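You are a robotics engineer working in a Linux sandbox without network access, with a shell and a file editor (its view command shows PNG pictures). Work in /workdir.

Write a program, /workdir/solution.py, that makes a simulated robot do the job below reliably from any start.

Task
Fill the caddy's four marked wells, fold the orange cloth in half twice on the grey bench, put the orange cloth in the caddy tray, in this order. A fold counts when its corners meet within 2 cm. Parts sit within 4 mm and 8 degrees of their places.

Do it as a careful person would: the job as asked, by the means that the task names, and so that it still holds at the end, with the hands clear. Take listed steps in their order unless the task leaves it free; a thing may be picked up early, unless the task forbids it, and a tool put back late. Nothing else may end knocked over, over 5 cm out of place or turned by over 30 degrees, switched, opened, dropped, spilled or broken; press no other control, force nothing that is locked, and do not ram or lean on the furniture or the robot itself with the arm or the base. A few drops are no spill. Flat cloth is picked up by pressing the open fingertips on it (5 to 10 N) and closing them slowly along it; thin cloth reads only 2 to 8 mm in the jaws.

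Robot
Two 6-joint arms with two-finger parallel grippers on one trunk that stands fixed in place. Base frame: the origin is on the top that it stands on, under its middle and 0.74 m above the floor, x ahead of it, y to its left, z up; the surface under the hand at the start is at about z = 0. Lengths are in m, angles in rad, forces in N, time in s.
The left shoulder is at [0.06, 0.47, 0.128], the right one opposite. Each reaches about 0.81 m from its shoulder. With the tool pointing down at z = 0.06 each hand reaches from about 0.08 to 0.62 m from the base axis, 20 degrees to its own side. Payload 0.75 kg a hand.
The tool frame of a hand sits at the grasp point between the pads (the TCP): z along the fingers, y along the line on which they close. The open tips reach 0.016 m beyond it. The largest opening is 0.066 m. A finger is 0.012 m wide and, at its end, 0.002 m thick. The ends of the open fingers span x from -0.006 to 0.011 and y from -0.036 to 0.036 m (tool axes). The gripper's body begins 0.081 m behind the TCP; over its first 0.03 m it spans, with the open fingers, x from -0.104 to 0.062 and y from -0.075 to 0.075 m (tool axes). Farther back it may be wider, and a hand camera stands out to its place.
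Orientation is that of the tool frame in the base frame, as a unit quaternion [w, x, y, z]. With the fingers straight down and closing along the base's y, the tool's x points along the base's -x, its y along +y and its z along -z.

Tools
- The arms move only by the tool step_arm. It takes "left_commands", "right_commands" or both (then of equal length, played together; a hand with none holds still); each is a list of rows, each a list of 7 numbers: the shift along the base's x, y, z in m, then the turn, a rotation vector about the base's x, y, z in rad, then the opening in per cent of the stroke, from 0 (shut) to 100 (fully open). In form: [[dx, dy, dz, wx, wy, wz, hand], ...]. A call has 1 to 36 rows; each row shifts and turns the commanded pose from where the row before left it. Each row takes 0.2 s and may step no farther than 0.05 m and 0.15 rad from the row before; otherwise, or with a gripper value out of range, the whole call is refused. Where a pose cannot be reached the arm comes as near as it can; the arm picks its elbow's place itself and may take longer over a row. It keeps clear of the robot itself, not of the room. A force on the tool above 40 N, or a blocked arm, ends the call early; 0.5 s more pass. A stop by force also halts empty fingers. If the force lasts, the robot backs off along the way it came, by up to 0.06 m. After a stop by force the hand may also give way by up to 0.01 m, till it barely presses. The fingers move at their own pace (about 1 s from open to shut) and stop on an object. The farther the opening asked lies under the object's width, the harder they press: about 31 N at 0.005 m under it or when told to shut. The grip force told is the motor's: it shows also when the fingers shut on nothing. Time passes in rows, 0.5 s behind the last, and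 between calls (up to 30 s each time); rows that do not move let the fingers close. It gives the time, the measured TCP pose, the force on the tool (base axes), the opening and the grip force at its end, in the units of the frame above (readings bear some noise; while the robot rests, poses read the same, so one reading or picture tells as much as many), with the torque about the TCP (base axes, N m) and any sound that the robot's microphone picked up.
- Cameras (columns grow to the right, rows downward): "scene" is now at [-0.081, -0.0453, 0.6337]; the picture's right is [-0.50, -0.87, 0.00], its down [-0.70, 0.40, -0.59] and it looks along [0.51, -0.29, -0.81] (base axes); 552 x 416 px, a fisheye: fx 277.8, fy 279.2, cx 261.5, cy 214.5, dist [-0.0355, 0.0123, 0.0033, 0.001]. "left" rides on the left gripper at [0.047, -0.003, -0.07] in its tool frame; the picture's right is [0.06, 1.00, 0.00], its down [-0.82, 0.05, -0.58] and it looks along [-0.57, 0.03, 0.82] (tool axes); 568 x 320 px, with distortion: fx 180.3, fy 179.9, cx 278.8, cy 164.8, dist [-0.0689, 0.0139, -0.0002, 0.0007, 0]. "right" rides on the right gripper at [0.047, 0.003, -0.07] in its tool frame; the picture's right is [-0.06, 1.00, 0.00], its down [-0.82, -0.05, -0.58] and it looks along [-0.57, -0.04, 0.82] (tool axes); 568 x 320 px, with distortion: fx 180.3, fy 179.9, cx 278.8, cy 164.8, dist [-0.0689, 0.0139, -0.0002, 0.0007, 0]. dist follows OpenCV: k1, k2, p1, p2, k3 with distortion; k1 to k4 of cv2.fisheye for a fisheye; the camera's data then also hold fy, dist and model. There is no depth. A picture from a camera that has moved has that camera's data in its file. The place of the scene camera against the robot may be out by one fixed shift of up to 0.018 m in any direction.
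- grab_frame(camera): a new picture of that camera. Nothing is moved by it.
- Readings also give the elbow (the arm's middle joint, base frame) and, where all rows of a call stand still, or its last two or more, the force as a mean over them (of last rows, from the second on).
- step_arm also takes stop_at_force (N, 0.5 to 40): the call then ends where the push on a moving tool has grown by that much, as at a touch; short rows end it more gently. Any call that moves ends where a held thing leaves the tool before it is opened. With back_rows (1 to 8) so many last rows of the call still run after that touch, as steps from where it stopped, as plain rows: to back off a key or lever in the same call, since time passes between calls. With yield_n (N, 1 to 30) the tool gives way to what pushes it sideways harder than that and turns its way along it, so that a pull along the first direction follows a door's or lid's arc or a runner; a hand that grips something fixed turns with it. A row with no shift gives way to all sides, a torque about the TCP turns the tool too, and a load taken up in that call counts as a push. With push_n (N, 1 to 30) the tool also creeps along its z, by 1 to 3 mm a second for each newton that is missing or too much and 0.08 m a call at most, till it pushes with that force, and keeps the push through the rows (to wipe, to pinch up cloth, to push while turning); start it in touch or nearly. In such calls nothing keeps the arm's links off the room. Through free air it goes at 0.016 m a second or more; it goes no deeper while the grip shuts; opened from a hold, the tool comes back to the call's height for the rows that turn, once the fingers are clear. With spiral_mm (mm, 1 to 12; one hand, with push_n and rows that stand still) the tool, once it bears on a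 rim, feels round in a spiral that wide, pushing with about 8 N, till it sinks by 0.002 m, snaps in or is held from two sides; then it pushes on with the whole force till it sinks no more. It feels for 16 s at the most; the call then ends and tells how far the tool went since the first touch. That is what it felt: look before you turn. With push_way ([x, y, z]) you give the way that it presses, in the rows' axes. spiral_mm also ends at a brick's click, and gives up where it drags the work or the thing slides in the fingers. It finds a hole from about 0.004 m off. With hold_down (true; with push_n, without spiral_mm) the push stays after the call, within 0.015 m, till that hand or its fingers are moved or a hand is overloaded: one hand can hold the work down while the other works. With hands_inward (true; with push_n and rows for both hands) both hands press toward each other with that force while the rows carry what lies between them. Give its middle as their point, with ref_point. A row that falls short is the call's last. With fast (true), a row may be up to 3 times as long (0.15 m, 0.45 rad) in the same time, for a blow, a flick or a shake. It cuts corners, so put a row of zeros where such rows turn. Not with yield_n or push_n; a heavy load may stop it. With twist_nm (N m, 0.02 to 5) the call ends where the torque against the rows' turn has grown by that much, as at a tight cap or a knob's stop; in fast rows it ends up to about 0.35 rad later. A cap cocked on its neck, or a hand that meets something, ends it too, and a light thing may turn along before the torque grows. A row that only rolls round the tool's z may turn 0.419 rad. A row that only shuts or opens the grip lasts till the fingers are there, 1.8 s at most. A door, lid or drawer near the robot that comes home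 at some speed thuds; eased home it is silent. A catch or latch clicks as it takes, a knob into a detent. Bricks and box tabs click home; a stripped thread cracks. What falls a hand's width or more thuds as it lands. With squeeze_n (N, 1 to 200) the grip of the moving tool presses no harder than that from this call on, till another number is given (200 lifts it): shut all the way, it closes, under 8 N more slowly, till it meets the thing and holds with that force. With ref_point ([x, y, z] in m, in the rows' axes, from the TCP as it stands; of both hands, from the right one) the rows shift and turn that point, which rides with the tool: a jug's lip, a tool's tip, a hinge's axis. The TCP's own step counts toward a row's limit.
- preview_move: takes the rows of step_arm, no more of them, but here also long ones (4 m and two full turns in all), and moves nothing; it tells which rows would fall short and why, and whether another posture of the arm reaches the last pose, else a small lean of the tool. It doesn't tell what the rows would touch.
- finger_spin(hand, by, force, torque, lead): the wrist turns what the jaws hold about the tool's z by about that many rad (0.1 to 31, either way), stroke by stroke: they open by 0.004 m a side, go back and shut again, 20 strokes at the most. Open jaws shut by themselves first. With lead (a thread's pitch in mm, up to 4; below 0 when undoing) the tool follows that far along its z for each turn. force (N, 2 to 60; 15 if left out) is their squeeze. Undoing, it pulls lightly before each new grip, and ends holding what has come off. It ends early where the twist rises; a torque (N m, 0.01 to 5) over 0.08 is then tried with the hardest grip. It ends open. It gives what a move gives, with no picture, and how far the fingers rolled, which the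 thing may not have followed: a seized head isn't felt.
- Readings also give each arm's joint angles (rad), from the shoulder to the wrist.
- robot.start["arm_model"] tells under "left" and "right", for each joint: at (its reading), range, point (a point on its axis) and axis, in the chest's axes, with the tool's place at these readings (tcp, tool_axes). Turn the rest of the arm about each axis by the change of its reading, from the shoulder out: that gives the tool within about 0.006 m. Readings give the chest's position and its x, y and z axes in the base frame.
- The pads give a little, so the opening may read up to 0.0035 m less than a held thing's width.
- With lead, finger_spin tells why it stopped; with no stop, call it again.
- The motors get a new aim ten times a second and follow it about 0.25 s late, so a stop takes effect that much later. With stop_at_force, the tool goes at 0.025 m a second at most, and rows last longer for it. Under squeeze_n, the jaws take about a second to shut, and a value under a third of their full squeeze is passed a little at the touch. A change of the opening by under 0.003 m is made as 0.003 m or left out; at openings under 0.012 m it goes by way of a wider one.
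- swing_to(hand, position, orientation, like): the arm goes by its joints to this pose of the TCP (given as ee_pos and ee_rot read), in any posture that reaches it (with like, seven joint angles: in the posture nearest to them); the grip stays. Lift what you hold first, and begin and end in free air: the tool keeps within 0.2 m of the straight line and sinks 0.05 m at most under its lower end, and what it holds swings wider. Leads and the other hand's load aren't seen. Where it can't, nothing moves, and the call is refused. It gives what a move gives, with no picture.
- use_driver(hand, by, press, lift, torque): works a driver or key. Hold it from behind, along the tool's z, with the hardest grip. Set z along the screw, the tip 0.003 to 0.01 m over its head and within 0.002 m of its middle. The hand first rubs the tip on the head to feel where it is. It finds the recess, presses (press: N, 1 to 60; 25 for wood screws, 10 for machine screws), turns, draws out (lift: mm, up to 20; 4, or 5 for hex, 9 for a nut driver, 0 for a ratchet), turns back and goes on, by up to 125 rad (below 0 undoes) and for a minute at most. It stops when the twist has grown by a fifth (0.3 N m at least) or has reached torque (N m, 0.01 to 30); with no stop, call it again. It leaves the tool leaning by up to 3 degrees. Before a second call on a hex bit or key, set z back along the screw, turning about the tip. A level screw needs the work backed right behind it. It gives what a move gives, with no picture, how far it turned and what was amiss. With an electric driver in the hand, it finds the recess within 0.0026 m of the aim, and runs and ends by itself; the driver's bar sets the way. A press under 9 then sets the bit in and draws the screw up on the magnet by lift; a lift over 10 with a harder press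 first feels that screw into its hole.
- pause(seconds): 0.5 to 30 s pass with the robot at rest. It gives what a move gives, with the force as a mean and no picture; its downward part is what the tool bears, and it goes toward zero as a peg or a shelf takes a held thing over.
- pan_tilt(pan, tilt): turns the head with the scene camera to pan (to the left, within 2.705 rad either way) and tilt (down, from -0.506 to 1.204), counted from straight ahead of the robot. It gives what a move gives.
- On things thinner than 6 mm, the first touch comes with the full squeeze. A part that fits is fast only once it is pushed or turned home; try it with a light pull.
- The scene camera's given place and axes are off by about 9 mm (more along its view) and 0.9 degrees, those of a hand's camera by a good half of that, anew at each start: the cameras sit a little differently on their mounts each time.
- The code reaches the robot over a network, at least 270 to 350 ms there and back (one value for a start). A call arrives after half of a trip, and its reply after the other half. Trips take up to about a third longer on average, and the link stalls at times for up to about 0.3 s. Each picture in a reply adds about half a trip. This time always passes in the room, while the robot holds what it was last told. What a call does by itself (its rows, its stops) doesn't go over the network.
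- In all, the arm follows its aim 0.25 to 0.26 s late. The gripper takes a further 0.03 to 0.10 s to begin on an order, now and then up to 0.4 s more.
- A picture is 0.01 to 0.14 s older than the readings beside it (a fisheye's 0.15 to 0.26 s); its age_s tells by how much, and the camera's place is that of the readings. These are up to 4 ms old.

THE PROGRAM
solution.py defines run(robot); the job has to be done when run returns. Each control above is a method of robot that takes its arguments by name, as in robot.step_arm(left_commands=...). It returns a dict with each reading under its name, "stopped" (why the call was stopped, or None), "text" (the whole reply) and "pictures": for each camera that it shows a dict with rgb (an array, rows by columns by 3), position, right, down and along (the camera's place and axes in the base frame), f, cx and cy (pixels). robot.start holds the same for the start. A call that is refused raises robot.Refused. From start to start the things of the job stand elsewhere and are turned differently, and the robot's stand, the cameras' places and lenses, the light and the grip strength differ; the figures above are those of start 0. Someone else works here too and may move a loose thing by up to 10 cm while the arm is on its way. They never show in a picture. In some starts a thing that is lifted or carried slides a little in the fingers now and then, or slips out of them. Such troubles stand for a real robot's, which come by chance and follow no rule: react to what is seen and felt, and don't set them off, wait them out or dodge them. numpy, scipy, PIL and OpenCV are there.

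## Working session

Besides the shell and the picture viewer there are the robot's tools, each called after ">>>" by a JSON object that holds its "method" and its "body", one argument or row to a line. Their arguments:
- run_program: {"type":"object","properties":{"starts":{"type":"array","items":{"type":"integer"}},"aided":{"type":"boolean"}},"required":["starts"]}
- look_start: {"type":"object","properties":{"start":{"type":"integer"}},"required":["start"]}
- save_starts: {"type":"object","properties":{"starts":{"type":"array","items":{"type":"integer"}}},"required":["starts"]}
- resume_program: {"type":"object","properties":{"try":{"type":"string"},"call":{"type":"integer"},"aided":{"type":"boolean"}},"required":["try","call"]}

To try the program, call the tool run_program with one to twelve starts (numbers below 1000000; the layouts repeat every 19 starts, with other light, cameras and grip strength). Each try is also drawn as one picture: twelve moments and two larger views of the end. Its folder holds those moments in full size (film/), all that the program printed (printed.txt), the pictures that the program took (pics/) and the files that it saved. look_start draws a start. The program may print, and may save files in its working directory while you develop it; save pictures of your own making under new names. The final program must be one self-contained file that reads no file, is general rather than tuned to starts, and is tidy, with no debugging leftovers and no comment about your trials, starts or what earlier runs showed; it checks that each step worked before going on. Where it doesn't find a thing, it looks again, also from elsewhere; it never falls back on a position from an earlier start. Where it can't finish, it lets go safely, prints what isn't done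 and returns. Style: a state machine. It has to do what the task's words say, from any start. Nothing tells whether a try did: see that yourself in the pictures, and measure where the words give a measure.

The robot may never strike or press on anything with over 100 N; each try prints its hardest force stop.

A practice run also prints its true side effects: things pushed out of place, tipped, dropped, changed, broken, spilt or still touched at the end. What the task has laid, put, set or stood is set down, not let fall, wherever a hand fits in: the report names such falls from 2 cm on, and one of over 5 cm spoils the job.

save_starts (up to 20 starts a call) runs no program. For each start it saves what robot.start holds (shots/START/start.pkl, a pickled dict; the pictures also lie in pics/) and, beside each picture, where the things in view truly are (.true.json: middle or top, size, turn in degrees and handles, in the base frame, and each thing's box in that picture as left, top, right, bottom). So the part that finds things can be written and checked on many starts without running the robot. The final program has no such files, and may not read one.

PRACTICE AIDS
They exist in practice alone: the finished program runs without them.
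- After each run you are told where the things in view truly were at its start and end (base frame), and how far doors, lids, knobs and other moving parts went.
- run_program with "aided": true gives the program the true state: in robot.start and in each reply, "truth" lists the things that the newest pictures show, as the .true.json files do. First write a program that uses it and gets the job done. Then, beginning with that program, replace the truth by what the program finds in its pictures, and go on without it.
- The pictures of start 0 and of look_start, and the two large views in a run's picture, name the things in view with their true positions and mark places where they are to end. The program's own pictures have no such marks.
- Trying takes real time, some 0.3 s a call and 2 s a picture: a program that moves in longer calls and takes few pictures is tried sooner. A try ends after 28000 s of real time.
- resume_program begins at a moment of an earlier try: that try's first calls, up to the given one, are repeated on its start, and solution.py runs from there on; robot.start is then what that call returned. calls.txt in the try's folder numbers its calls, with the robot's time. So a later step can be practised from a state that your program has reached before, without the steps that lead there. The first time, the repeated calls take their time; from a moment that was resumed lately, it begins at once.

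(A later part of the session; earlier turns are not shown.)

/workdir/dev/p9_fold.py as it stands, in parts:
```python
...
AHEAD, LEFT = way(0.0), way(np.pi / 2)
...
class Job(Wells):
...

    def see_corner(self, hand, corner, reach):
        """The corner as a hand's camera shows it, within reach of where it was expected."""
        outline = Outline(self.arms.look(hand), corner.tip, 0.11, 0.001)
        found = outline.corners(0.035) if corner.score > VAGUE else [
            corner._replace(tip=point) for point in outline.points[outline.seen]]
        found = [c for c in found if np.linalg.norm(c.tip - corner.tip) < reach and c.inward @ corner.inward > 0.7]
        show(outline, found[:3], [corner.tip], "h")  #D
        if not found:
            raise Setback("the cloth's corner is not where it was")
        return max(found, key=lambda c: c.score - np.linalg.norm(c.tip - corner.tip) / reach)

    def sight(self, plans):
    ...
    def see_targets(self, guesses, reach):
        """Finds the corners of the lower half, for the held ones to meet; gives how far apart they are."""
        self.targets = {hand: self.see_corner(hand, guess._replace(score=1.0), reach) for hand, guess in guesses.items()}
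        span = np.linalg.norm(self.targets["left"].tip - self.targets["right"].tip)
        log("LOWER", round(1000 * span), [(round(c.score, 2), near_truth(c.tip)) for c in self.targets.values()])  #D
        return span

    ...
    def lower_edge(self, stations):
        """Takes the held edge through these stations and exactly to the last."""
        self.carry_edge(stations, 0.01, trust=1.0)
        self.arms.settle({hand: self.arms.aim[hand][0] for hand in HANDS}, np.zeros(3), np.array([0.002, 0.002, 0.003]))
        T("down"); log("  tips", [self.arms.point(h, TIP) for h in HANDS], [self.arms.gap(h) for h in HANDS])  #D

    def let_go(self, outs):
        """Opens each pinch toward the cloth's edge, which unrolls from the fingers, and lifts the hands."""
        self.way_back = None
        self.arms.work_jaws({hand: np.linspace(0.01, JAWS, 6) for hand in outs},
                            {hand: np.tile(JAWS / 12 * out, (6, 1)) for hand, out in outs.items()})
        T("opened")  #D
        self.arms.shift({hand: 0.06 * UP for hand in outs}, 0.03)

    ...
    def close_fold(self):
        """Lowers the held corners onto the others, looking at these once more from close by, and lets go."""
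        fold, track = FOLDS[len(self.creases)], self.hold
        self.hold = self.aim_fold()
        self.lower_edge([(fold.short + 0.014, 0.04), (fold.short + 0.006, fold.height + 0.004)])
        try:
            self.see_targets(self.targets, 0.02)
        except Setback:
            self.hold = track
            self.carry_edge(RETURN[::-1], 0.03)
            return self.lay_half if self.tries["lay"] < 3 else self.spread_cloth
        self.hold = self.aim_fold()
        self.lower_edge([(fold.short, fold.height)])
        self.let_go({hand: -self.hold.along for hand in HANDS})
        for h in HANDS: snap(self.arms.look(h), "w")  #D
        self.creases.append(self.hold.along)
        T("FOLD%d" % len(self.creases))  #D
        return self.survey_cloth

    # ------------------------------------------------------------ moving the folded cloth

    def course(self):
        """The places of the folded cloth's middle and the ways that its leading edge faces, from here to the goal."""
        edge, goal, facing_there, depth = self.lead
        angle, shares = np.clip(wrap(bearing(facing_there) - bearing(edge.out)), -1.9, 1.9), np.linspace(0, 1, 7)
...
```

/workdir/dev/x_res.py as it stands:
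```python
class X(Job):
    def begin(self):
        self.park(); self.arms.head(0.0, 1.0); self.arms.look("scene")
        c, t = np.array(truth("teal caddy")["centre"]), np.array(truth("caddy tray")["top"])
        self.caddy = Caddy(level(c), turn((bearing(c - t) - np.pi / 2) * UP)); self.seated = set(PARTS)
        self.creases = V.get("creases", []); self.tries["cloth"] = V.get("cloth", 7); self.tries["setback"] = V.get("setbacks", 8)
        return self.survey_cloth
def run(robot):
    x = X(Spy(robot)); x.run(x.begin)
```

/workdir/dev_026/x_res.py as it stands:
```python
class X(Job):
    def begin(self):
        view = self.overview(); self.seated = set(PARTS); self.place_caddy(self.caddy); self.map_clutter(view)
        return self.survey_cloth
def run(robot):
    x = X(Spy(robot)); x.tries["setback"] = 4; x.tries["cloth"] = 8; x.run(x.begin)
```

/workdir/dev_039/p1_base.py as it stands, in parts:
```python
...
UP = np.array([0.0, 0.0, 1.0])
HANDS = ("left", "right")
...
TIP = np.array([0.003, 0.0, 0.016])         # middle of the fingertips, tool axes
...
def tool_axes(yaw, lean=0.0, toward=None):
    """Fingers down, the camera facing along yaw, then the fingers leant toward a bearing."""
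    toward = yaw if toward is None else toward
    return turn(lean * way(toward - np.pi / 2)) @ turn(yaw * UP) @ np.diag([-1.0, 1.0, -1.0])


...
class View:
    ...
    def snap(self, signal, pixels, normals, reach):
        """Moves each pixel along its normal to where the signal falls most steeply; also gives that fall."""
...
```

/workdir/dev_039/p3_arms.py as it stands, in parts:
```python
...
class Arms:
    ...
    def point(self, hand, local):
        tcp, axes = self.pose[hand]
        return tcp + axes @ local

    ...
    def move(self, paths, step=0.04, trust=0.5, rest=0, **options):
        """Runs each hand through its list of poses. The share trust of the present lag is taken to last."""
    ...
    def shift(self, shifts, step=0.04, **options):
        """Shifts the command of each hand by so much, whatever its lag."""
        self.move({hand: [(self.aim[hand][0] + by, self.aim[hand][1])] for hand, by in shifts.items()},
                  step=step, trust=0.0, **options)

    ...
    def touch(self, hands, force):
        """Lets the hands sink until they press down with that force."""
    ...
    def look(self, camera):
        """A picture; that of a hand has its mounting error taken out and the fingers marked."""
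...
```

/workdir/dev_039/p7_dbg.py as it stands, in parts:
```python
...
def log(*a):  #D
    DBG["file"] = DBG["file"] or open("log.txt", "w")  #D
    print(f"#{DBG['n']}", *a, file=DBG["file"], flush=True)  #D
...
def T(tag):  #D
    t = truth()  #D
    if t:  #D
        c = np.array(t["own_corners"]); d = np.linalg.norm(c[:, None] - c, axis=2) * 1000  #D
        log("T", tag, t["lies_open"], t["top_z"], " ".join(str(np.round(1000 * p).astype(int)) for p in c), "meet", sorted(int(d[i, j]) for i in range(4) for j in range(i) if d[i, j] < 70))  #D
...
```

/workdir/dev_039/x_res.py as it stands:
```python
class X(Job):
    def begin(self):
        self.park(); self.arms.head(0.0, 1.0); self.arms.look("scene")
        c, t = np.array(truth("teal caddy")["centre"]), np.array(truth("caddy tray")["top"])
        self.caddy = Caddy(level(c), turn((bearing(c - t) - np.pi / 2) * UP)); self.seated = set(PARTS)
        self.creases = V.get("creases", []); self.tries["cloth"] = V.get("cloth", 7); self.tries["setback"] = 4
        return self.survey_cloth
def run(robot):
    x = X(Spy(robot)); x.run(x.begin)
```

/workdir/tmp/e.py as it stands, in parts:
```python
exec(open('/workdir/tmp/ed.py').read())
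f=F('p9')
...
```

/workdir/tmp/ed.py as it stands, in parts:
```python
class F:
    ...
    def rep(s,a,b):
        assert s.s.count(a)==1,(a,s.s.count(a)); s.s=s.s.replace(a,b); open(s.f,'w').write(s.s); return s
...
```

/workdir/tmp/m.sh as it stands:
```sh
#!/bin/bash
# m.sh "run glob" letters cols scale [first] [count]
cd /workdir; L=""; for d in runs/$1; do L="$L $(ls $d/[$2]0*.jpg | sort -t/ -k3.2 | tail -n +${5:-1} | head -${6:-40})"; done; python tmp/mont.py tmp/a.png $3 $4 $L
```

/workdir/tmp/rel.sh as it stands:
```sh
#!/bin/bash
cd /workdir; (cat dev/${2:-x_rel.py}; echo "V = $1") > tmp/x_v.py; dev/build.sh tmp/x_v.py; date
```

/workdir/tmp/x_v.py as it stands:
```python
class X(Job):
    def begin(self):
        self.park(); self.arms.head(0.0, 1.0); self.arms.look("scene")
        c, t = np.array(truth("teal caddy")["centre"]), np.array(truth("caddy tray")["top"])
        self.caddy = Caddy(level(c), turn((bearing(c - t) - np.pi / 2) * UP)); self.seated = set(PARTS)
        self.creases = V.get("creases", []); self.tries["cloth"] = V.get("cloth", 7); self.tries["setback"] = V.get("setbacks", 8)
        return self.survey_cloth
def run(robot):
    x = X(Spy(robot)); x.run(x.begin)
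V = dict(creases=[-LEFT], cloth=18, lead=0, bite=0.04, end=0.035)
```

```bash
cd /workdir; ls runs | tail -20; cat dev/p3_arms.py; cat dev/p7_dbg.py; cat tmp/r.sh
```

```text
039_start2
039_start3
039_start4
039_start5
039_start6
039_start8
040_start7
041_start7
042_start7
043_start7
044_start7
045_start7
046_start7
047_start7
048_start7
049_start7
050_start7
051_start7
052_start7
053_start7
# ---------------------------------------------------------------- the robot

class Setback(Exception):
    """A step did not go as planned."""


class Arms:
    """Moves the soft arms to absolute poses, closing the loop on their readings, and takes pictures."""

    def __init__(self, robot):
        self.robot, self.reply = robot, robot.start
        self.pose, self.opening, self.mount, self.offsets = {}, {}, {}, {}
        self.take(robot.start)
        self.aim = dict(self.pose)
        for hand in HANDS:
            tcp, axes = self.pose[hand]
            view = View(robot.start["pictures"][hand])
            self.opening[hand] = STROKE if self.gap(hand) > 0.05 else 0.0
            self.mount[hand] = ((view.origin - tcp) @ axes, view.axes @ axes)
            self.offsets[hand] = [finger_offset(view, tcp, axes, self.gap(hand))]

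    def take(self, reply):
        self.reply = reply
        for hand in HANDS:
            w, x, y, z = reply[hand + "_ee_rot"]
            self.pose[hand] = (np.array(reply[hand + "_ee_pos"], float), Rotation.from_quat([x, y, z, w]).as_matrix())

    def gap(self, hand):
        return self.reply[hand + "_finger_gap"]

    def squeeze(self, hand):
        return self.reply[hand + "_finger_force"]

    def point(self, hand, local):
        tcp, axes = self.pose[hand]
        return tcp + axes @ local

    def play(self, rows, **options):
        """Plays rows of (shift, turn, opening in m); a stop that was not asked for is a setback."""
        for begin in range(0, len(next(iter(rows.values()))), 36):
            commands = {hand + "_commands": [[*map(float, row[:6]), float(np.clip(100 * row[6] / STROKE, 0, 100))]
                                             for row in rows[hand][begin:begin + 36]] for hand in rows}
            self.take(self.robot.step_arm(**commands, **options))
            if self.reply["stopped"]:
                log("STOP", self.reply["stopped"])  #D
                self.aim.update({hand: self.pose[hand] for hand in rows})
                if "spiral_mm" in options:
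                    return
                raise Setback(self.reply["stopped"])

    def move(self, paths, step=0.04, trust=0.5, rest=0, **options):
        """Runs each hand through its list of poses. The share trust of the present lag is taken to last."""
        rows = {hand: [] for hand in paths}
        for hand in paths:
            (aim, axes), (tcp, read) = self.aim[hand], self.pose[hand]
            self.aim[hand] = (aim + trust * (tcp - aim), turn(trust * turn_between(axes, read)) @ axes)
        for goals in zip(*paths.values()):
            goals = [within_reach(hand, *goal) for hand, goal in zip(paths, goals)]
            legs = {hand: np.r_[goal - self.aim[hand][0], turn_between(self.aim[hand][1], axes)]
                    for hand, (goal, axes) in zip(paths, goals)}
            count = 1 + int(max(max(np.linalg.norm(leg[:3]) / step, np.linalg.norm(leg[3:]) / 0.14)
                                for leg in legs.values()))
            for hand, goal in zip(paths, goals):
                rows[hand] += [np.r_[legs[hand] / count, self.opening[hand]]] * count
                self.aim[hand] = goal
        for hand in paths:
            rows[hand] += [np.r_[np.zeros(6), self.opening[hand]]] * rest
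        self.play(rows, **options)
        for hand in paths: log("   move", hand, self.aim[hand][0], "lag", (1000 * (self.pose[hand][0] - self.aim[hand][0])).round(1), np.degrees(turn_between(self.aim[hand][1], self.pose[hand][1])).round(1), "F", self.reply[hand + "_wrist_force"], self.gap(hand), self.squeeze(hand))  #D
        if any(np.linalg.norm(self.aim[hand][0] - self.pose[hand][0]) > 0.05 for hand in paths):
            log(self.reply["text"])  #D
            self.aim.update({hand: self.pose[hand] for hand in paths})
            raise Setback("the arm fell short of its aim")

    def shift(self, shifts, step=0.04, **options):
        """Shifts the command of each hand by so much, whatever its lag."""
        self.move({hand: [(self.aim[hand][0] + by, self.aim[hand][1])] for hand, by in shifts.items()},
                  step=step, trust=0.0, **options)

    def jacobian(self, hand):
        """The shift and turn of the tool (rows) for a turn of each joint (columns)."""
        (tcp, axes), elbow = self.pose[hand], np.array(self.reply[hand + "_elbow"])
        wrist = tcp - WRIST_TO_TCP * axes[:, 2]
        fore, across = unit(wrist - elbow), way(outward(hand, wrist) + np.pi / 2)
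        joints = ((UP, SHOULDER[hand]), (across, SHOULDER[hand]), (across, elbow),
                  (fore, wrist), (unit(np.cross(fore, axes[:, 2])), wrist), (axes[:, 2], wrist))
        return np.array([np.r_[np.cross(axis, tcp - point), axis] for axis, point in joints]).T

    def run_up(self, hand, by):
        """Poses to the command shifted by so much, with each joint arriving the way it turns when the tool sinks."""
        jacobian, (aim, axes) = self.jacobian(hand), self.aim[hand]
        sides = np.sign(np.linalg.lstsq(jacobian, np.r_[-UP, 0, 0, 0], rcond=None)[0] + [0.2, 9, 0, 0.1, 0, 0.1])
        back = -jacobian @ (sides * SLACK)
        return [(aim + by + back[:3], turn(back[3:]) @ axes)] * 2 + [(aim + by, axes)]

    def settle(self, goals, local, tolerance, tries=3, run_up=False):
        """Nudges the hands until the point local (tool axes) of each reads at its goal.

        A run-up takes the play out of the joints, so that the hand can go on straight down from there."""
        for attempt in range(tries):
            misses = {hand: goal - self.point(hand, local) for hand, goal in goals.items()}
            log("   settle", [(1000 * m).round(1) for m in misses.values()])  #D
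            if all(np.linalg.norm(miss / tolerance) < 1 for miss in misses.values()) and (attempt or not run_up):
                return
            misses = {hand: miss * min(1, 0.02 / np.linalg.norm(miss)) for hand, miss in misses.items()}
            if run_up:
                self.move({hand: self.run_up(hand, miss) for hand, miss in misses.items()}, 0.014, 0.0)
            else:
                self.shift(misses, 0.008)

    def grip(self, openings, rows=1):
        """Changes the openings over so many rows."""
        self.work_jaws({hand: np.linspace(self.opening[hand], goal, rows + 1)[1:] for hand, goal in openings.items()})

    def work_jaws(self, ramps, shifts=None, **options):
        """Takes the jaws of each hand through a series of openings, with a shift for each if shifts are given."""
        rows = {hand: np.c_[np.zeros((len(ramp) + 1, 6)), [*ramp, ramp[-1]]] for hand, ramp in ramps.items()}
        for hand in shifts or ():
            rows[hand][:-1, :3] = shifts[hand]
            self.aim[hand] = (self.aim[hand][0] + np.sum(shifts[hand], 0), self.aim[hand][1])
        self.opening.update({hand: ramp[-1] for hand, ramp in ramps.items()})
        self.play(rows, **options)
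        for hand in ramps: log("   grip", hand, self.gap(hand), self.squeeze(hand), self.pose[hand][0], self.reply[hand + "_wrist_force"])  #D

    def touch(self, hands, force):
        """Lets the hands sink until they press down with that force."""
        for _ in range(12):
            before = {hand: self.pose[hand][0][2] for hand in hands}
            self.press({hand: [self.opening[hand]] * 3 for hand in hands}, force)
            if all(before[hand] - self.pose[hand][0][2] < 0.003 for hand in hands):
                return
        raise Setback("the hand found nothing to rest on")

    def press(self, ramps, force, **options):
        """Works the jaws while the hands keep pressing down."""
        try:
            self.work_jaws(ramps, push_n=force, push_way=[0, 0, -1], **options)
        finally:
            for hand in ramps:
                self.aim[hand] = (self.pose[hand][0] - (0 if self.reply["stopped"] else 0.008) * UP, self.aim[hand][1])

    def look(self, camera):
        """A picture; that of a hand has its mounting error taken out and the fingers marked."""
        view = View(self.robot.grab_frame(camera=camera)["pictures"][camera])
        if camera in HANDS:
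            place, facing = self.mount[camera]
            axes = Rotation.from_matrix(view.axes.T @ facing).as_matrix()
            tcp, offsets = view.origin - axes @ place, self.offsets[camera]
            self.pose[camera] = (tcp, axes)
            if len(offsets) < 3 and self.gap(camera) > STROKE - 0.001:
                offsets.append(finger_offset(view, tcp, axes, self.gap(camera)))
                log("offsets", offsets)  #D
            view.origin = view.origin - axes @ max(offsets, key=lambda offset: offset[1])[0]
            view.free = ~finger_cover(view, tcp, axes, self.gap(camera))
        return view

    def head(self, pan, tilt):
        self.take(self.robot.pan_tilt(pan=pan, tilt=tilt))


# ---------------------------------------------------------------- room for the hands

def hand_points(gap):
    """Points on the outside of a gripper with its camera (tool axes)."""
    sections = [(0.016, -0.002, 0.008, 0.002), (0.002, -0.008, 0.013, 0.007), (-0.012, -0.012, 0.016, 0.011),
                (-0.026, -0.016, 0.019, 0.016), (-0.04, -0.02, 0.023, 0.021), (-0.053, -0.024, 0.03, 0.034),
                (-0.07, -0.024, 0.03, 0.04)]
    fingers = [[x, side * (gap / 2 + y), z] for z, back, front, thick in sections
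               for x in (back, front) for y in (0, thick) for side in (-1, 1)]
    body = [[x, y, -0.085] for x in np.linspace(-0.104, 0.062, 8) for y in np.linspace(-0.075, 0.075, 7)
            if x > -0.05 or abs(y) < 0.03]
    camera = [[x, y, z] for x, z in ((0.035, -0.06), (0.05, -0.062), (0.066, -0.08)) for y in (-0.022, 0, 0.022)]
    return np.array(fingers + body + camera)


def clearance(points, obstacles):
    """Least distance of points from the bench's back wall and from obstacles, rows of (x, y, radius, top)."""
    beside = np.linalg.norm(points[:, None, :2] - obstacles[:, :2], axis=2) - obstacles[:, 2]
    above = points[:, 2:] - obstacles[:, 3]
    apart = np.where((beside > 0) & (above > 0), np.hypot(beside, above), np.maximum(beside, above))
    return min(apart.min(), WALL_X - points[:, 0].max())


def apart(left, right, margin=0.025):
    """Whether the two grippers keep clear of each other in these poses."""
    a, b = (tcp + hand_points(STROKE) @ axes.T for tcp, axes in (left, right))
    return np.linalg.norm(a[:, None] - b, axis=2).min() > margin


def spin_of(hand, pose):
    """How far the hand is turned from having its camera on the shoulder's side."""
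    return wrap(bearing(np.cross(pose[1][:, 1], UP)) - outward(hand, pose[0]))


def route(hand, start, goal, points, obstacles, margin=0.025):
    """Poses up, across and down that keep points (tool axes) clear of the obstacles and the wrist within its roll."""
    stops, spins = [start, goal], (spin_of(hand, start), spin_of(hand, goal))
    if abs(spins[0] - spins[1]) > 1.5:
        middle = (start[0] + goal[0]) / 2
        stops.insert(1, (middle, tool_axes(outward(hand, middle) + np.mean(spins), 0.2, outward(hand, middle))))
    sweep = np.vstack([a[0] + t * (b[0] - a[0]) + points @ (turn(t * turn_between(a[1], b[1])) @ a[1]).T
                       for a, b in zip(stops, stops[1:]) for t in np.linspace(0, 1, 14)])
    lift = max(0.0, margin - sweep[:, 2].min())
    for obstacle in obstacles[obstacles[:, 3] < TALL]:
        near = np.linalg.norm(sweep[:, :2] - obstacle[:2], axis=1) < obstacle[2] + margin
        lift = max(lift, obstacle[3] + margin - sweep[near, 2].min(initial=1.0))
    return [(point + lift * UP, axes) for point, axes in stops] + [goal]

import time, pickle  #D
np.set_printoptions(precision=4, suppress=True, linewidth=220)  #D
DBG = dict(n=0, file=None, truth=None, count=0)  #D
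def log(*a):  #D
    DBG["file"] = DBG["file"] or open("log.txt", "w")  #D
    print(f"#{DBG['n']}", *a, file=DBG["file"], flush=True)  #D
def draw(view, pixels, save=False, colour=(0, 255, 255), k=2):  #D
    if not hasattr(view, "im"): view.im = cv2.resize(np.uint8(np.clip(view.rgb * 170, 0, 255))[..., ::-1].copy(), None, fx=k, fy=k, interpolation=cv2.INTER_CUBIC)  #D
    for p in np.clip(pixels, -999, 999): cv2.circle(view.im, (int((p[0] + .5) * k), int((p[1] + .5) * k)), 1, colour, -1)  #D
    cv2.imwrite(f"d{DBG['n']:04d}.jpg", view.im)  #D
def keep(name, image): cv2.imwrite(f"{name}{DBG['n']:04d}.jpg", image)  #D
class Spy:  #D
    def __init__(s, robot): s.r, s.start, s.Refused, s.f = robot, robot.start, robot.Refused, open("data.pkl", "wb"); DBG["truth"] = robot.start.get("truth"); s.fix()  #D
    def fix(s):  #D
        if "left" not in (s.start.get("pictures") or {}) or "right" not in s.start["pictures"] or "left_ee_pos" not in s.start:  #D
            s.start = dict(s.pause(seconds=0.5)); s.start["pictures"] = {h: s.grab_frame(camera=h)["pictures"][h] for h in HANDS}  #D
    def __getattr__(s, name):  #D
        def call(**k):  #D
            r = getattr(s.r, name)(**k); DBG["n"] += 1  #D
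            if r.get("truth"): DBG["truth"] = r["truth"]  #D
            q = {a: v for a, v in r.items() if a != "pictures"}; q["pictures"] = {c: {a: v for a, v in p.items() if a != "rgb"} for c, p in (r.get("pictures") or {}).items()}  #D
            pickle.dump(dict(n=DBG["n"], name=name, k=k, r=q), s.f); s.f.flush()  #D
            return r  #D
        return call  #D
def truth(name="orange cloth"): return next((t for t in DBG["truth"] or [] if t["name"] == name), None)  #D
def show(outline, corners=(), marks=(), name="c"):  #D
    plan = outline.plan; k = 420 / plan.size; im = cv2.resize(np.uint8(np.clip(plan.lay(outline.view, outline.view.rgb) * 170, 0, 255))[..., ::-1].transpose(1, 0, 2)[::-1, ::-1].copy(), None, fx=k, fy=k, interpolation=cv2.INTER_CUBIC)  #D
    px = lambda p: tuple(int(v) for v in (plan.size - 0.5 - plan.cells(p)[::-1]) * k)  #D
    for i, c in enumerate(corners):  #D
        cv2.line(im, px(c.tip), px(c.tip - 0.015 * c.inward), (255, 0, 0), 1); cv2.putText(im, f"{c.score:.2f}"[1:], px(c.tip - 0.02 * c.inward), 0, 0.4, (255, 0, 0), 1)  #D
    for m in marks: cv2.circle(im, px(m), 4, (0, 0, 255), 1)  #D
    t = truth()  #D
    if t:  #D
        for i, c in enumerate(t["own_corners"]): cv2.putText(im, str(i), tuple(np.add(px(np.array(c)), (-4, 4))), 0, 0.4, (0, 110, 0), 1)  #D
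        log("TRUTH", t["lies_open"], np.array(t["own_corners"]).ravel())  #D
    keep(name, im)  #D
def snap(view, name): keep(name, cv2.cvtColor(np.uint8(np.clip(view.rgb * 170, 0, 255)), cv2.COLOR_RGB2BGR))  #D
def T(tag):  #D
    t = truth()  #D
    if t:  #D
        c = np.array(t["own_corners"]); d = np.linalg.norm(c[:, None] - c, axis=2) * 1000  #D
        log("T", tag, t["lies_open"], t["top_z"], " ".join(str(np.round(1000 * p).astype(int)) for p in c), "meet", sorted(int(d[i, j]) for i in range(4) for j in range(i) if d[i, j] < 70))  #D
def near_truth(p):  #D
    t = truth()  #D
    if t:  #D
        c = np.array(t["own_corners"]) - p; i = np.linalg.norm(c, axis=1).argmin(); return int(i), np.round(1000 * c[i]).astype(int)  #D
#!/bin/bash
cd /workdir; rm -f tmp/a.png; date; d=$(ls -d runs/* | tail -1); echo $d; grep -E " T |touch|closed|PINCH|HOLD|SETB|LOWER|tips|targets" $d/log.txt | sed 's/np.float64//g; s/array//g' | grep -v "T survey" | cut -c1-150; tmp/m.sh "$(basename $d)" ${1:-w} 3 1 >/dev/null
```

>>> {"method": "resume_program", "body": {
  "try": "031_start7",
  "call": 251,
  "aided": true
}}

```text
start 7: the program ran to its end; ended at 596 s after 67 calls; force stops 0; side effects: none; picture: runs/054_start7/film.png
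truly, at the start (base frame, m): teal caddy middle [0.529, -0.148, 0.014], turned 85.0 degrees; small spray bottle middle [0.457, 0.096, 0.05], turned 63.0 degrees; lens brush middle [0.273, -0.11, 0.048], turned 42.0 degrees; swab tube middle [0.235, -0.026, 0.04], turned -132.0 degrees; air duster can middle [0.123, -0.139, 0.05], turned 26.0 degrees; orange cloth middle [0.307, 0.12, 0.019], its own corners [[0.244, 0.206, 0.03], [0.286, 0.12, 0.001], [0.255, 0.084, 0.006], [0.375, 0.183, 0.001]], 26% lying open; grey bench top [0.341, -0.025, 0.0], turned -90.0 degrees; caddy tray top [0.557, -0.151, 0.004], turned 85.0 degrees; white panel meter middle [0.326, -0.36, 0.021], turned -90.0 degrees; black panel meter middle [0.246, -0.36, 0.021], turned -90.0 degrees; grey panel meter middle [0.406, -0.36, 0.021], turned -90.0 degrees; yellow patch lead middle [0.326, 0.434, 0.003]; purple patch lead middle [0.238, 0.434, 0.003]; black pointer knob middle [0.298, -0.438, 0.01], turned -90.0 degrees; red mushroom head middle [0.364, -0.438, 0.013], turned -90.0 degrees; blue pointer knob middle [0.237, -0.438, 0.01], turned -90.0 degrees
truly, at the end (base frame, m): teal caddy middle [0.528, -0.149, 0.014], turned 84.0 degrees; small spray bottle middle [0.423, -0.212, 0.054], turned 39.0 degrees; lens brush middle [0.431, -0.167, 0.052], turned 57.0 degrees; swab tube middle [0.433, -0.118, 0.044], turned -123.0 degrees; air duster can middle [0.438, -0.066, 0.054], turned 5.0 degrees; orange cloth middle [0.543, -0.14, 0.009], its own corners [[0.493, -0.065, 0.019], [0.497, -0.071, 0.008], [0.483, -0.074, 0.005], [0.51, -0.051, 0.017]], 27% lying open; grey bench top [0.341, -0.025, 0.0], turned -90.0 degrees; caddy tray top [0.556, -0.152, 0.004], turned 84.0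 degrees; purple network plug middle [0.217, 0.569, 0.007], turned 0.0 degrees; blue pointer knob middle [0.237, -0.438, 0.01], turned -90.0 degrees; purple network plug middle [0.259, 0.569, 0.007], turned 0.0 degrees; purple patch lead middle [0.238, 0.434, 0.003]; black pointer knob middle [0.298, -0.438, 0.01], turned -90.0 degrees; black panel meter middle [0.246, -0.36, 0.021], turned -90.0 degrees; yellow network plug middle [0.305, 0.569, 0.007], turned 0.0 degrees; red mushroom head middle [0.364, -0.438, 0.013], turned -90.0 degrees
```

```bash
cd /workdir; tmp/r.sh wvh; grep -E "STATE|TURN|CARRY|TRAY|ENDCOST|BARE|AREA" runs/054_start7/log.txt | cut -c1-250
```

```text
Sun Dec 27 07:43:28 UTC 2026
runs/054_start7
#13 T before 0.49 0.018 [252 206   3] [251 205   1] [526 214   6] [520 213  11] meet [2, 7]
#17 touch left [-1.   0.1  0.2]
#17 touch right [-4.7 -2.2  3.4]
#18 closed left [-2.3 25.4  1.8] 0.0067
#18 closed right [ -7.  -23.8   4.8] 0.0067
#19 T peeled 0.43 0.045 [299 208  43] [299 198  28] [533 217   5] [528 216  10] meet [7, 18]
#19 PINCH 69 {'left': (0.017258160074836545), 'right': (0.02299466700135152)} [(0.93), (0.78)]
#19 HOLD left 0.0029 32.5 (1, ([0, 9, 1]))
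#19 HOLD right 0.0036 33.4 (1, ([ 1, 90, 10]))
#22 HOLD left 0.0029 33.0 (1, ([-1, 12, -2]))
#22 HOLD right 0.0036 32.8 (1, ([ 4, 76, 13]))
#22 T hang 0.08 0.312 [195 192 311] [195 182 295] [198 217  43] [213 219  51] meet [17, 18]
#23 T short 0.29 0.071 [370 191  70] [370 181  54] [283 170   6] [298 182   3] meet [18, 19]
#23 HOLD left 0.0029 33.2 (1, ([1, 9, 1]))
#23 HOLD right 0.0036 33.2 (1, ([-1, 87, 12]))
#25 LOWER 132 [((0.06), (3, ([-2,  1,  3]))), ((0.37), (2, ([-20, 121,   6])))]
#25   targets [([0.3003, 0.181 , 0.    ]), ([0.3028, 0.0486, 0.    ])] 0.06946954683760953
#26 T down 0.26 0.044 [328 185  43] [328 175  27] [282 169   6] [297 182   3] meet [18, 20, 39, 50, 50, 61]
#26   tips [([0.3275, 0.1646, 0.0262]), ([0.3291, 0.0952, 0.0267])] [0.0029, 0.0036]
#28 LOWER 132 [((0.05), (3, ([0, 1, 3]))), ((0.63), (2, ([-25, 120,   7])))]
#28   targets [([0.297 , 0.1809, 0.    ]), ([0.3059, 0.0493, 0.    ])] 0.06946954683760953
#32 T down 0.26 0.039 [317 185  38] [317 175  22] [275 167   1] [290 184   1] meet [18, 22, 35, 45, 47, 58]
#32   tips [([0.3179, 0.1658, 0.0208]), ([0.3233, 0.0962, 0.0237])] [0.0029, 0.0036]
#33 T opened 0.26 0.028 [288 183  25] [295 177   6] [275 169   1] [290 185   1] meet [10, 21, 21, 22, 24, 30]
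#36 T FOLD2 0.26 0.028 [288 183  25] [295 177   6] [275 169   1] [290 185   1] meet [10, 21, 21, 22, 24, 30]
#49 T before 0.26 0.028 [501 157  25] [507 150   6] [485 147   1] [503 159   1] meet [11, 21, 21, 22, 24, 30]
#54 touch right [ 0.7 -3.8 -9.3]
#55 closed right [ 10.5 -13.6   1.9] 0.0076
#55 T pinched 0.24 0.027 [493 146  23] [500 140   6] [478 134   1] [495 150   1] meet [12, 19, 22, 23, 23, 29]
#57 HOLD right 0.0027 25.5 (1, ([-79, 101,  -4]))
#58 T carry 0.23 0.061 [502  81  18] [509  72   4] [487  70   1] [506  83   1] meet [11, 17, 18, 22, 23, 25]
#59 T carry 0.23 0.074 [503  -5  18] [507 -16  10] [490 -25   2] [511   0   1] meet [14, 18, 19, 20, 28, 32]
#60 T carry 0.25 0.051 [493 -65  20] [497 -71   9] [483 -73   5] [510 -51  18] meet [13, 14, 19, 22, 25, 37]
#61 T carry 0.24 0.052 [493 -65  20] [497 -71   9] [483 -73   5] [510 -51  17] meet [13, 14, 19, 22, 25, 36]
#67 T END 0.27 0.031 [493 -65  19] [497 -71   8] [483 -74   5] [510 -51  17] meet [13, 14, 19, 22, 25, 37]
#3 == STATE begin 482.4 None
#5 == STATE survey_cloth 485.1 None
#7 AREA 0.49 1 [(2, 121), (0, 276), (1, 127), (2, 293)] [(0.4, 91), (3.3, -87)]
#7 == STATE judge_strip 486.9 None
#7 ENDCOST 0.1486267427923748 [0.2602 0.1359 0.    ] [0.9993 0.0361 0.    ]
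#7 == STATE lift_strip 486.9 None
#20 BARE 0.0 0.9134615384615384
#21 == STATE lay_half 509.1 None
#25 == STATE close_fold 519.4 None
#36 == STATE survey_cloth 531.5 None
#39 AREA 0.27 2 [(1, 141), (3, 154), (2, 121), (1, 130)] []
#39 == STATE judge_square 538.4 None
#39 == STATE turn_square 538.4 None
#39 TURN -11 [0.3699 0.1232 0.    ] [0.5761 0.0854 0.    ]
#44 == STATE survey_cloth 551.9 None
#47 AREA 0.28 2 [(1, 141), (3, 156), (3, 119), (1, 137)] []
#47 == STATE judge_square 557.7 None
#47 == STATE carry_cloth 557.7 None
#47 CARRY [ 0.5626 -0.1553  0.    ] [-0.1011 -0.9949 -0.    ] inf -1.5707963267948966 -0.4
#67 TRAY {'name': 'caddy tray', 'top': [0.556, -0.152, 0.004], 'size': [0.19, 0.18], 'yaw': 84.0} [0.543, -0.14, 0.009] [-0.1011 -0.9949 -0.    ]
```

View /workdir/tmp/a.png

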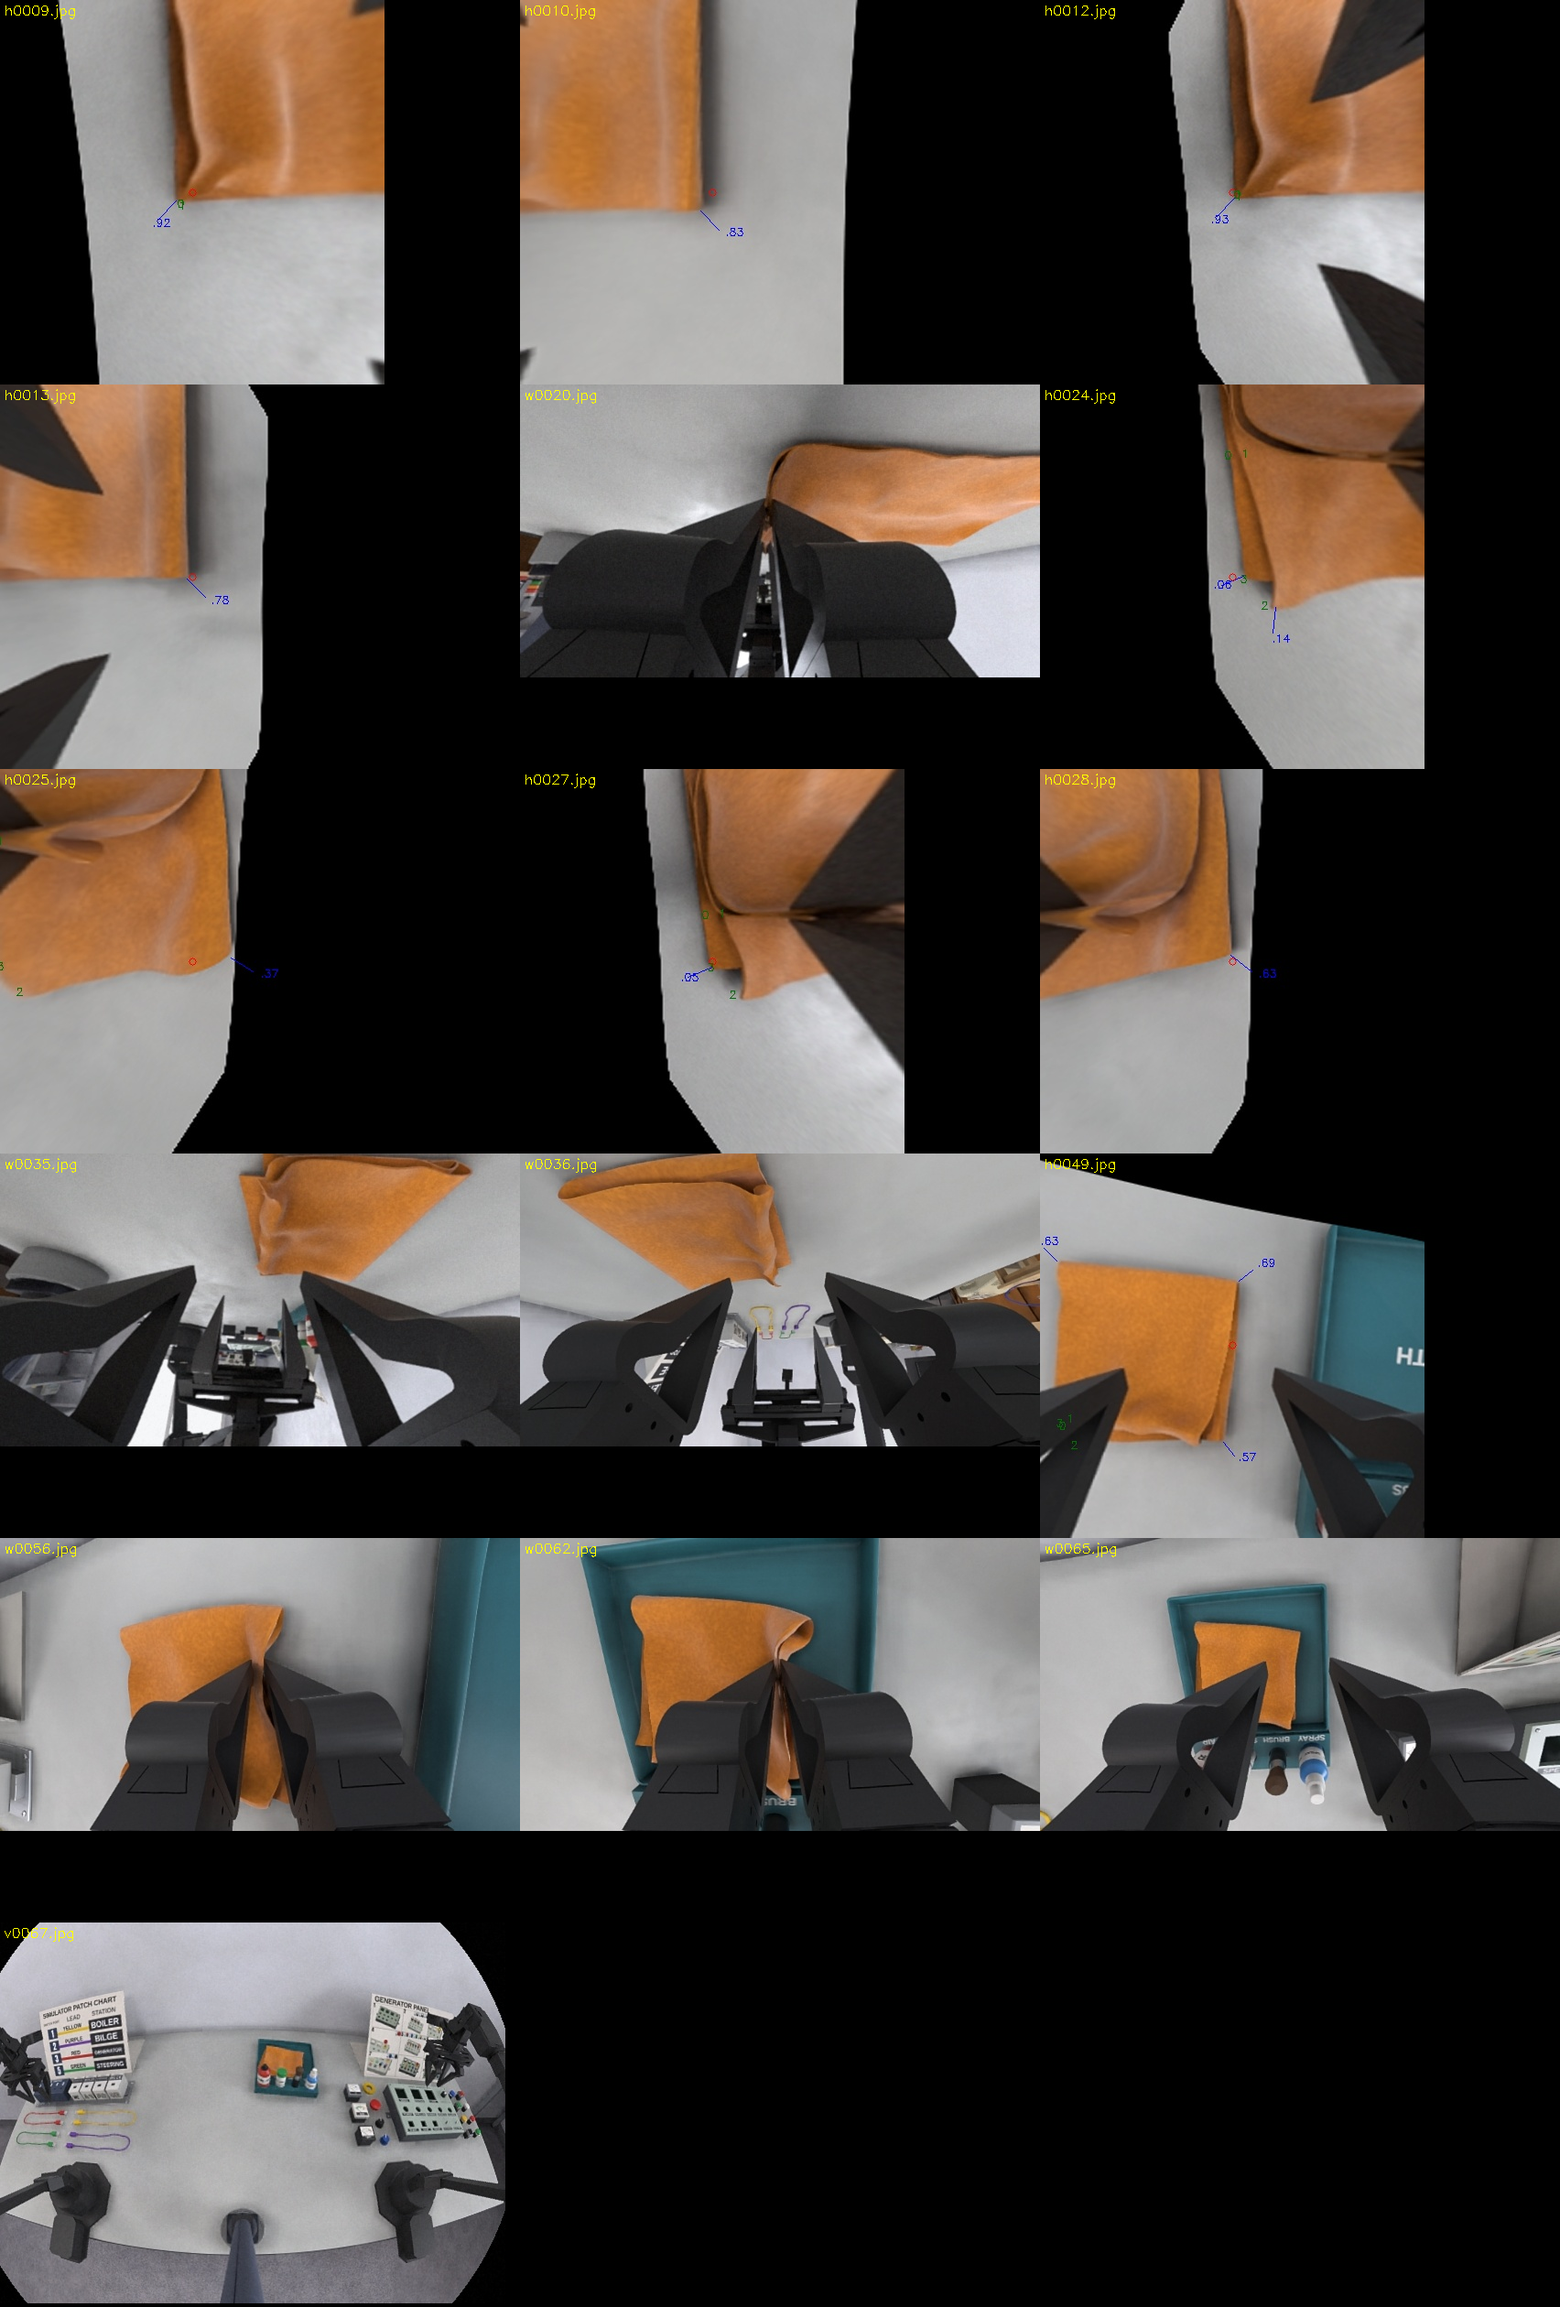

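```bash
cd /workdir; cat tmp/ed.py; python - <<'E'
exec(open('/workdir/tmp/ed.py').read())
f=F('p9')
f.rep('''    def see_corner(self, hand, corner, reach):
        """The corner as a hand's camera shows it, within reach of where it was expected."""''','''    def see_corner(self, hand, corner, reach, merge=0.0):
        """The corner as a hand's camera shows it, within reach of where it was expected. Tips that near are merged."""''')
f.rep('''        return max(found, key=lambda c: c.score - np.linalg.norm(c.tip - corner.tip) / reach)
''','''        best = max(found, key=lambda c: c.score - np.linalg.norm(c.tip - corner.tip) / reach)
        return best._replace(tip=np.mean([c.tip for c in found if np.linalg.norm(c.tip - best.tip) <= merge], 0))
''')
f.rep('''        self.targets = {hand: self.see_corner(hand, guess._replace(score=1.0), reach) for hand, guess in guesses.items()}''','''        self.targets = {hand: self.see_corner(hand, guess._replace(score=1.0), reach, 0.026)
                        for hand, guess in guesses.items()}''')
f.rep('''        self.lower_edge([(fold.short + 0.014, 0.04), (fold.short + 0.006, fold.height + 0.004)])
        try:
            self.see_targets(self.targets, 0.02)''','''        self.lower_edge([(fold.short + 0.014, 0.045), (fold.short + 0.003, fold.height + 0.008)])
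        try:
            self.see_targets(self.targets, 0.025)''')
f.rep('''        self.lower_edge([(fold.short, fold.height)])
        self.let_go({hand: -self.hold.along for hand in HANDS})
''','''        self.lower_edge([(fold.short, fold.height + 0.008)])
        self.arms.shift({hand: -0.008 * UP for hand in HANDS}, 0.004)
        T("low"); log("  tips", [self.arms.point(h, TIP) for h in HANDS])  #D
        self.let_go({hand: -self.hold.along for hand in HANDS})
''')
f.rep('''        T("FOLD%d" % len(self.creases))  #D
''','''        T("FOLD%d" % len(self.creases))  #D
        if V.get("pat") and len(self.creases) == 2:  #D
            for d in V["pat"]:  #D
                axes = tool_axes(-np.pi / 2, 0.2); spot = self.targets["left"].tip + d[0] * self.hold.along - d[1] * LEFT - axes @ TIP  #D
                self.arms.opening["left"] = 0.004; self.arms.shift({"right": 0.04 * (UP - LEFT)}); self.arms.move({"left": [(spot + 0.05 * UP, axes)]}, 0.02, 1.0, rest=4)  #D
                self.arms.move({"left": [(spot + 0.015 * UP, axes)]}, 0.02, 1.0); self.arms.touch(["left"], 7); T("patted"); log("  tips", self.arms.point("left", TIP)); snap(self.arms.look("left"), "w")  #D
                self.arms.shift({"left": 0.05 * UP}); T("afterpat"); snap(self.arms.look("left"), "w")  #D
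''')
E
tmp/rel.sh "dict(creases=[-LEFT], cloth=18, lead=0, bite=0.04, end=0.052, pat=[(0.008,0.008),(0.018,0.02)])" x_res.py
```

```text
class F:
    def __init__(s,n): s.f='/workdir/dev/'+[x for x in __import__('os').listdir('/workdir/dev') if x.startswith(n) and x.endswith('.py')][0]; s.s=open(s.f).read()
    def rep(s,a,b):
        assert s.s.count(a)==1,(a,s.s.count(a)); s.s=s.s.replace(a,b); open(s.f,'w').write(s.s); return s
    def between(s,a,b,new):
        assert s.s.count(a)==1,(a,s.s.count(a)); i=s.s.index(a); j=s.s.index(b,i+1) if b else len(s.s); s.s=s.s[:i]+new+s.s[j:]; open(s.f,'w').write(s.s); return s
2001 solution.py
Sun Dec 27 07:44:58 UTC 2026
```

>>> {"method": "resume_program", "body": {
  "try": "031_start7",
  "call": 251,
  "aided": true
}}

```text
start 7: the program ran to its end; ended at 989 s after 230 calls; force stops 0; side effects: none; picture: runs/055_start7/film.png
truly, at the start (base frame, m): teal caddy middle [0.529, -0.148, 0.014], turned 85.0 degrees; small spray bottle middle [0.457, 0.096, 0.05], turned 63.0 degrees; lens brush middle [0.273, -0.11, 0.048], turned 42.0 degrees; swab tube middle [0.235, -0.026, 0.04], turned -132.0 degrees; air duster can middle [0.123, -0.139, 0.05], turned 26.0 degrees; orange cloth middle [0.307, 0.12, 0.019], its own corners [[0.244, 0.206, 0.03], [0.286, 0.12, 0.001], [0.255, 0.084, 0.006], [0.375, 0.183, 0.001]], 26% lying open; grey bench top [0.341, -0.025, 0.0], turned -90.0 degrees; caddy tray top [0.557, -0.151, 0.004], turned 85.0 degrees; white panel meter middle [0.326, -0.36, 0.021], turned -90.0 degrees; black panel meter middle [0.246, -0.36, 0.021], turned -90.0 degrees; grey panel meter middle [0.406, -0.36, 0.021], turned -90.0 degrees; yellow patch lead middle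 [0.326, 0.434, 0.003]; purple patch lead middle [0.238, 0.434, 0.003]; black pointer knob middle [0.298, -0.438, 0.01], turned -90.0 degrees; red mushroom head middle [0.364, -0.438, 0.013], turned -90.0 degrees; blue pointer knob middle [0.237, -0.438, 0.01], turned -90.0 degrees
truly, at the end (base frame, m): teal caddy middle [0.528, -0.149, 0.014], turned 84.0 degrees; small spray bottle middle [0.423, -0.214, 0.054], turned 43.0 degrees; lens brush middle [0.428, -0.163, 0.052], turned 48.0 degrees; swab tube middle [0.433, -0.117, 0.044], turned -123.0 degrees; air duster can middle [0.437, -0.067, 0.054], turned 7.0 degrees; orange cloth middle [0.315, 0.128, 0.006], its own corners [[0.219, 0.202, 0.001], [0.228, 0.196, 0.001], [0.465, 0.157, 0.002], [0.444, 0.147, 0.014]], 44% lying open; grey bench top [0.341, -0.025, 0.0], turned -90.0 degrees; caddy tray top [0.556, -0.151, 0.004], turned 84.0 degrees; purple network plug middle [0.217, 0.569, 0.007], turned 0.0 degrees; purple patch lead middle [0.238, 0.434, 0.003]; purple network plug middle [0.259, 0.569, 0.007], turned 0.0 degrees; blue pointer knob middle [0.237, -0.438, 0.01], turned -90.0 degrees; black pointer knob middle [0.298, -0.438, 0.01], turned -90.0 degrees; black panel meter middle [0.246, -0.36, 0.021], turned -90.0 degrees; yellow network plug middle [0.305, 0.569, 0.007], turned 0.0 degrees; yellow patch lead middle [0.326, 0.434, 0.003]
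```

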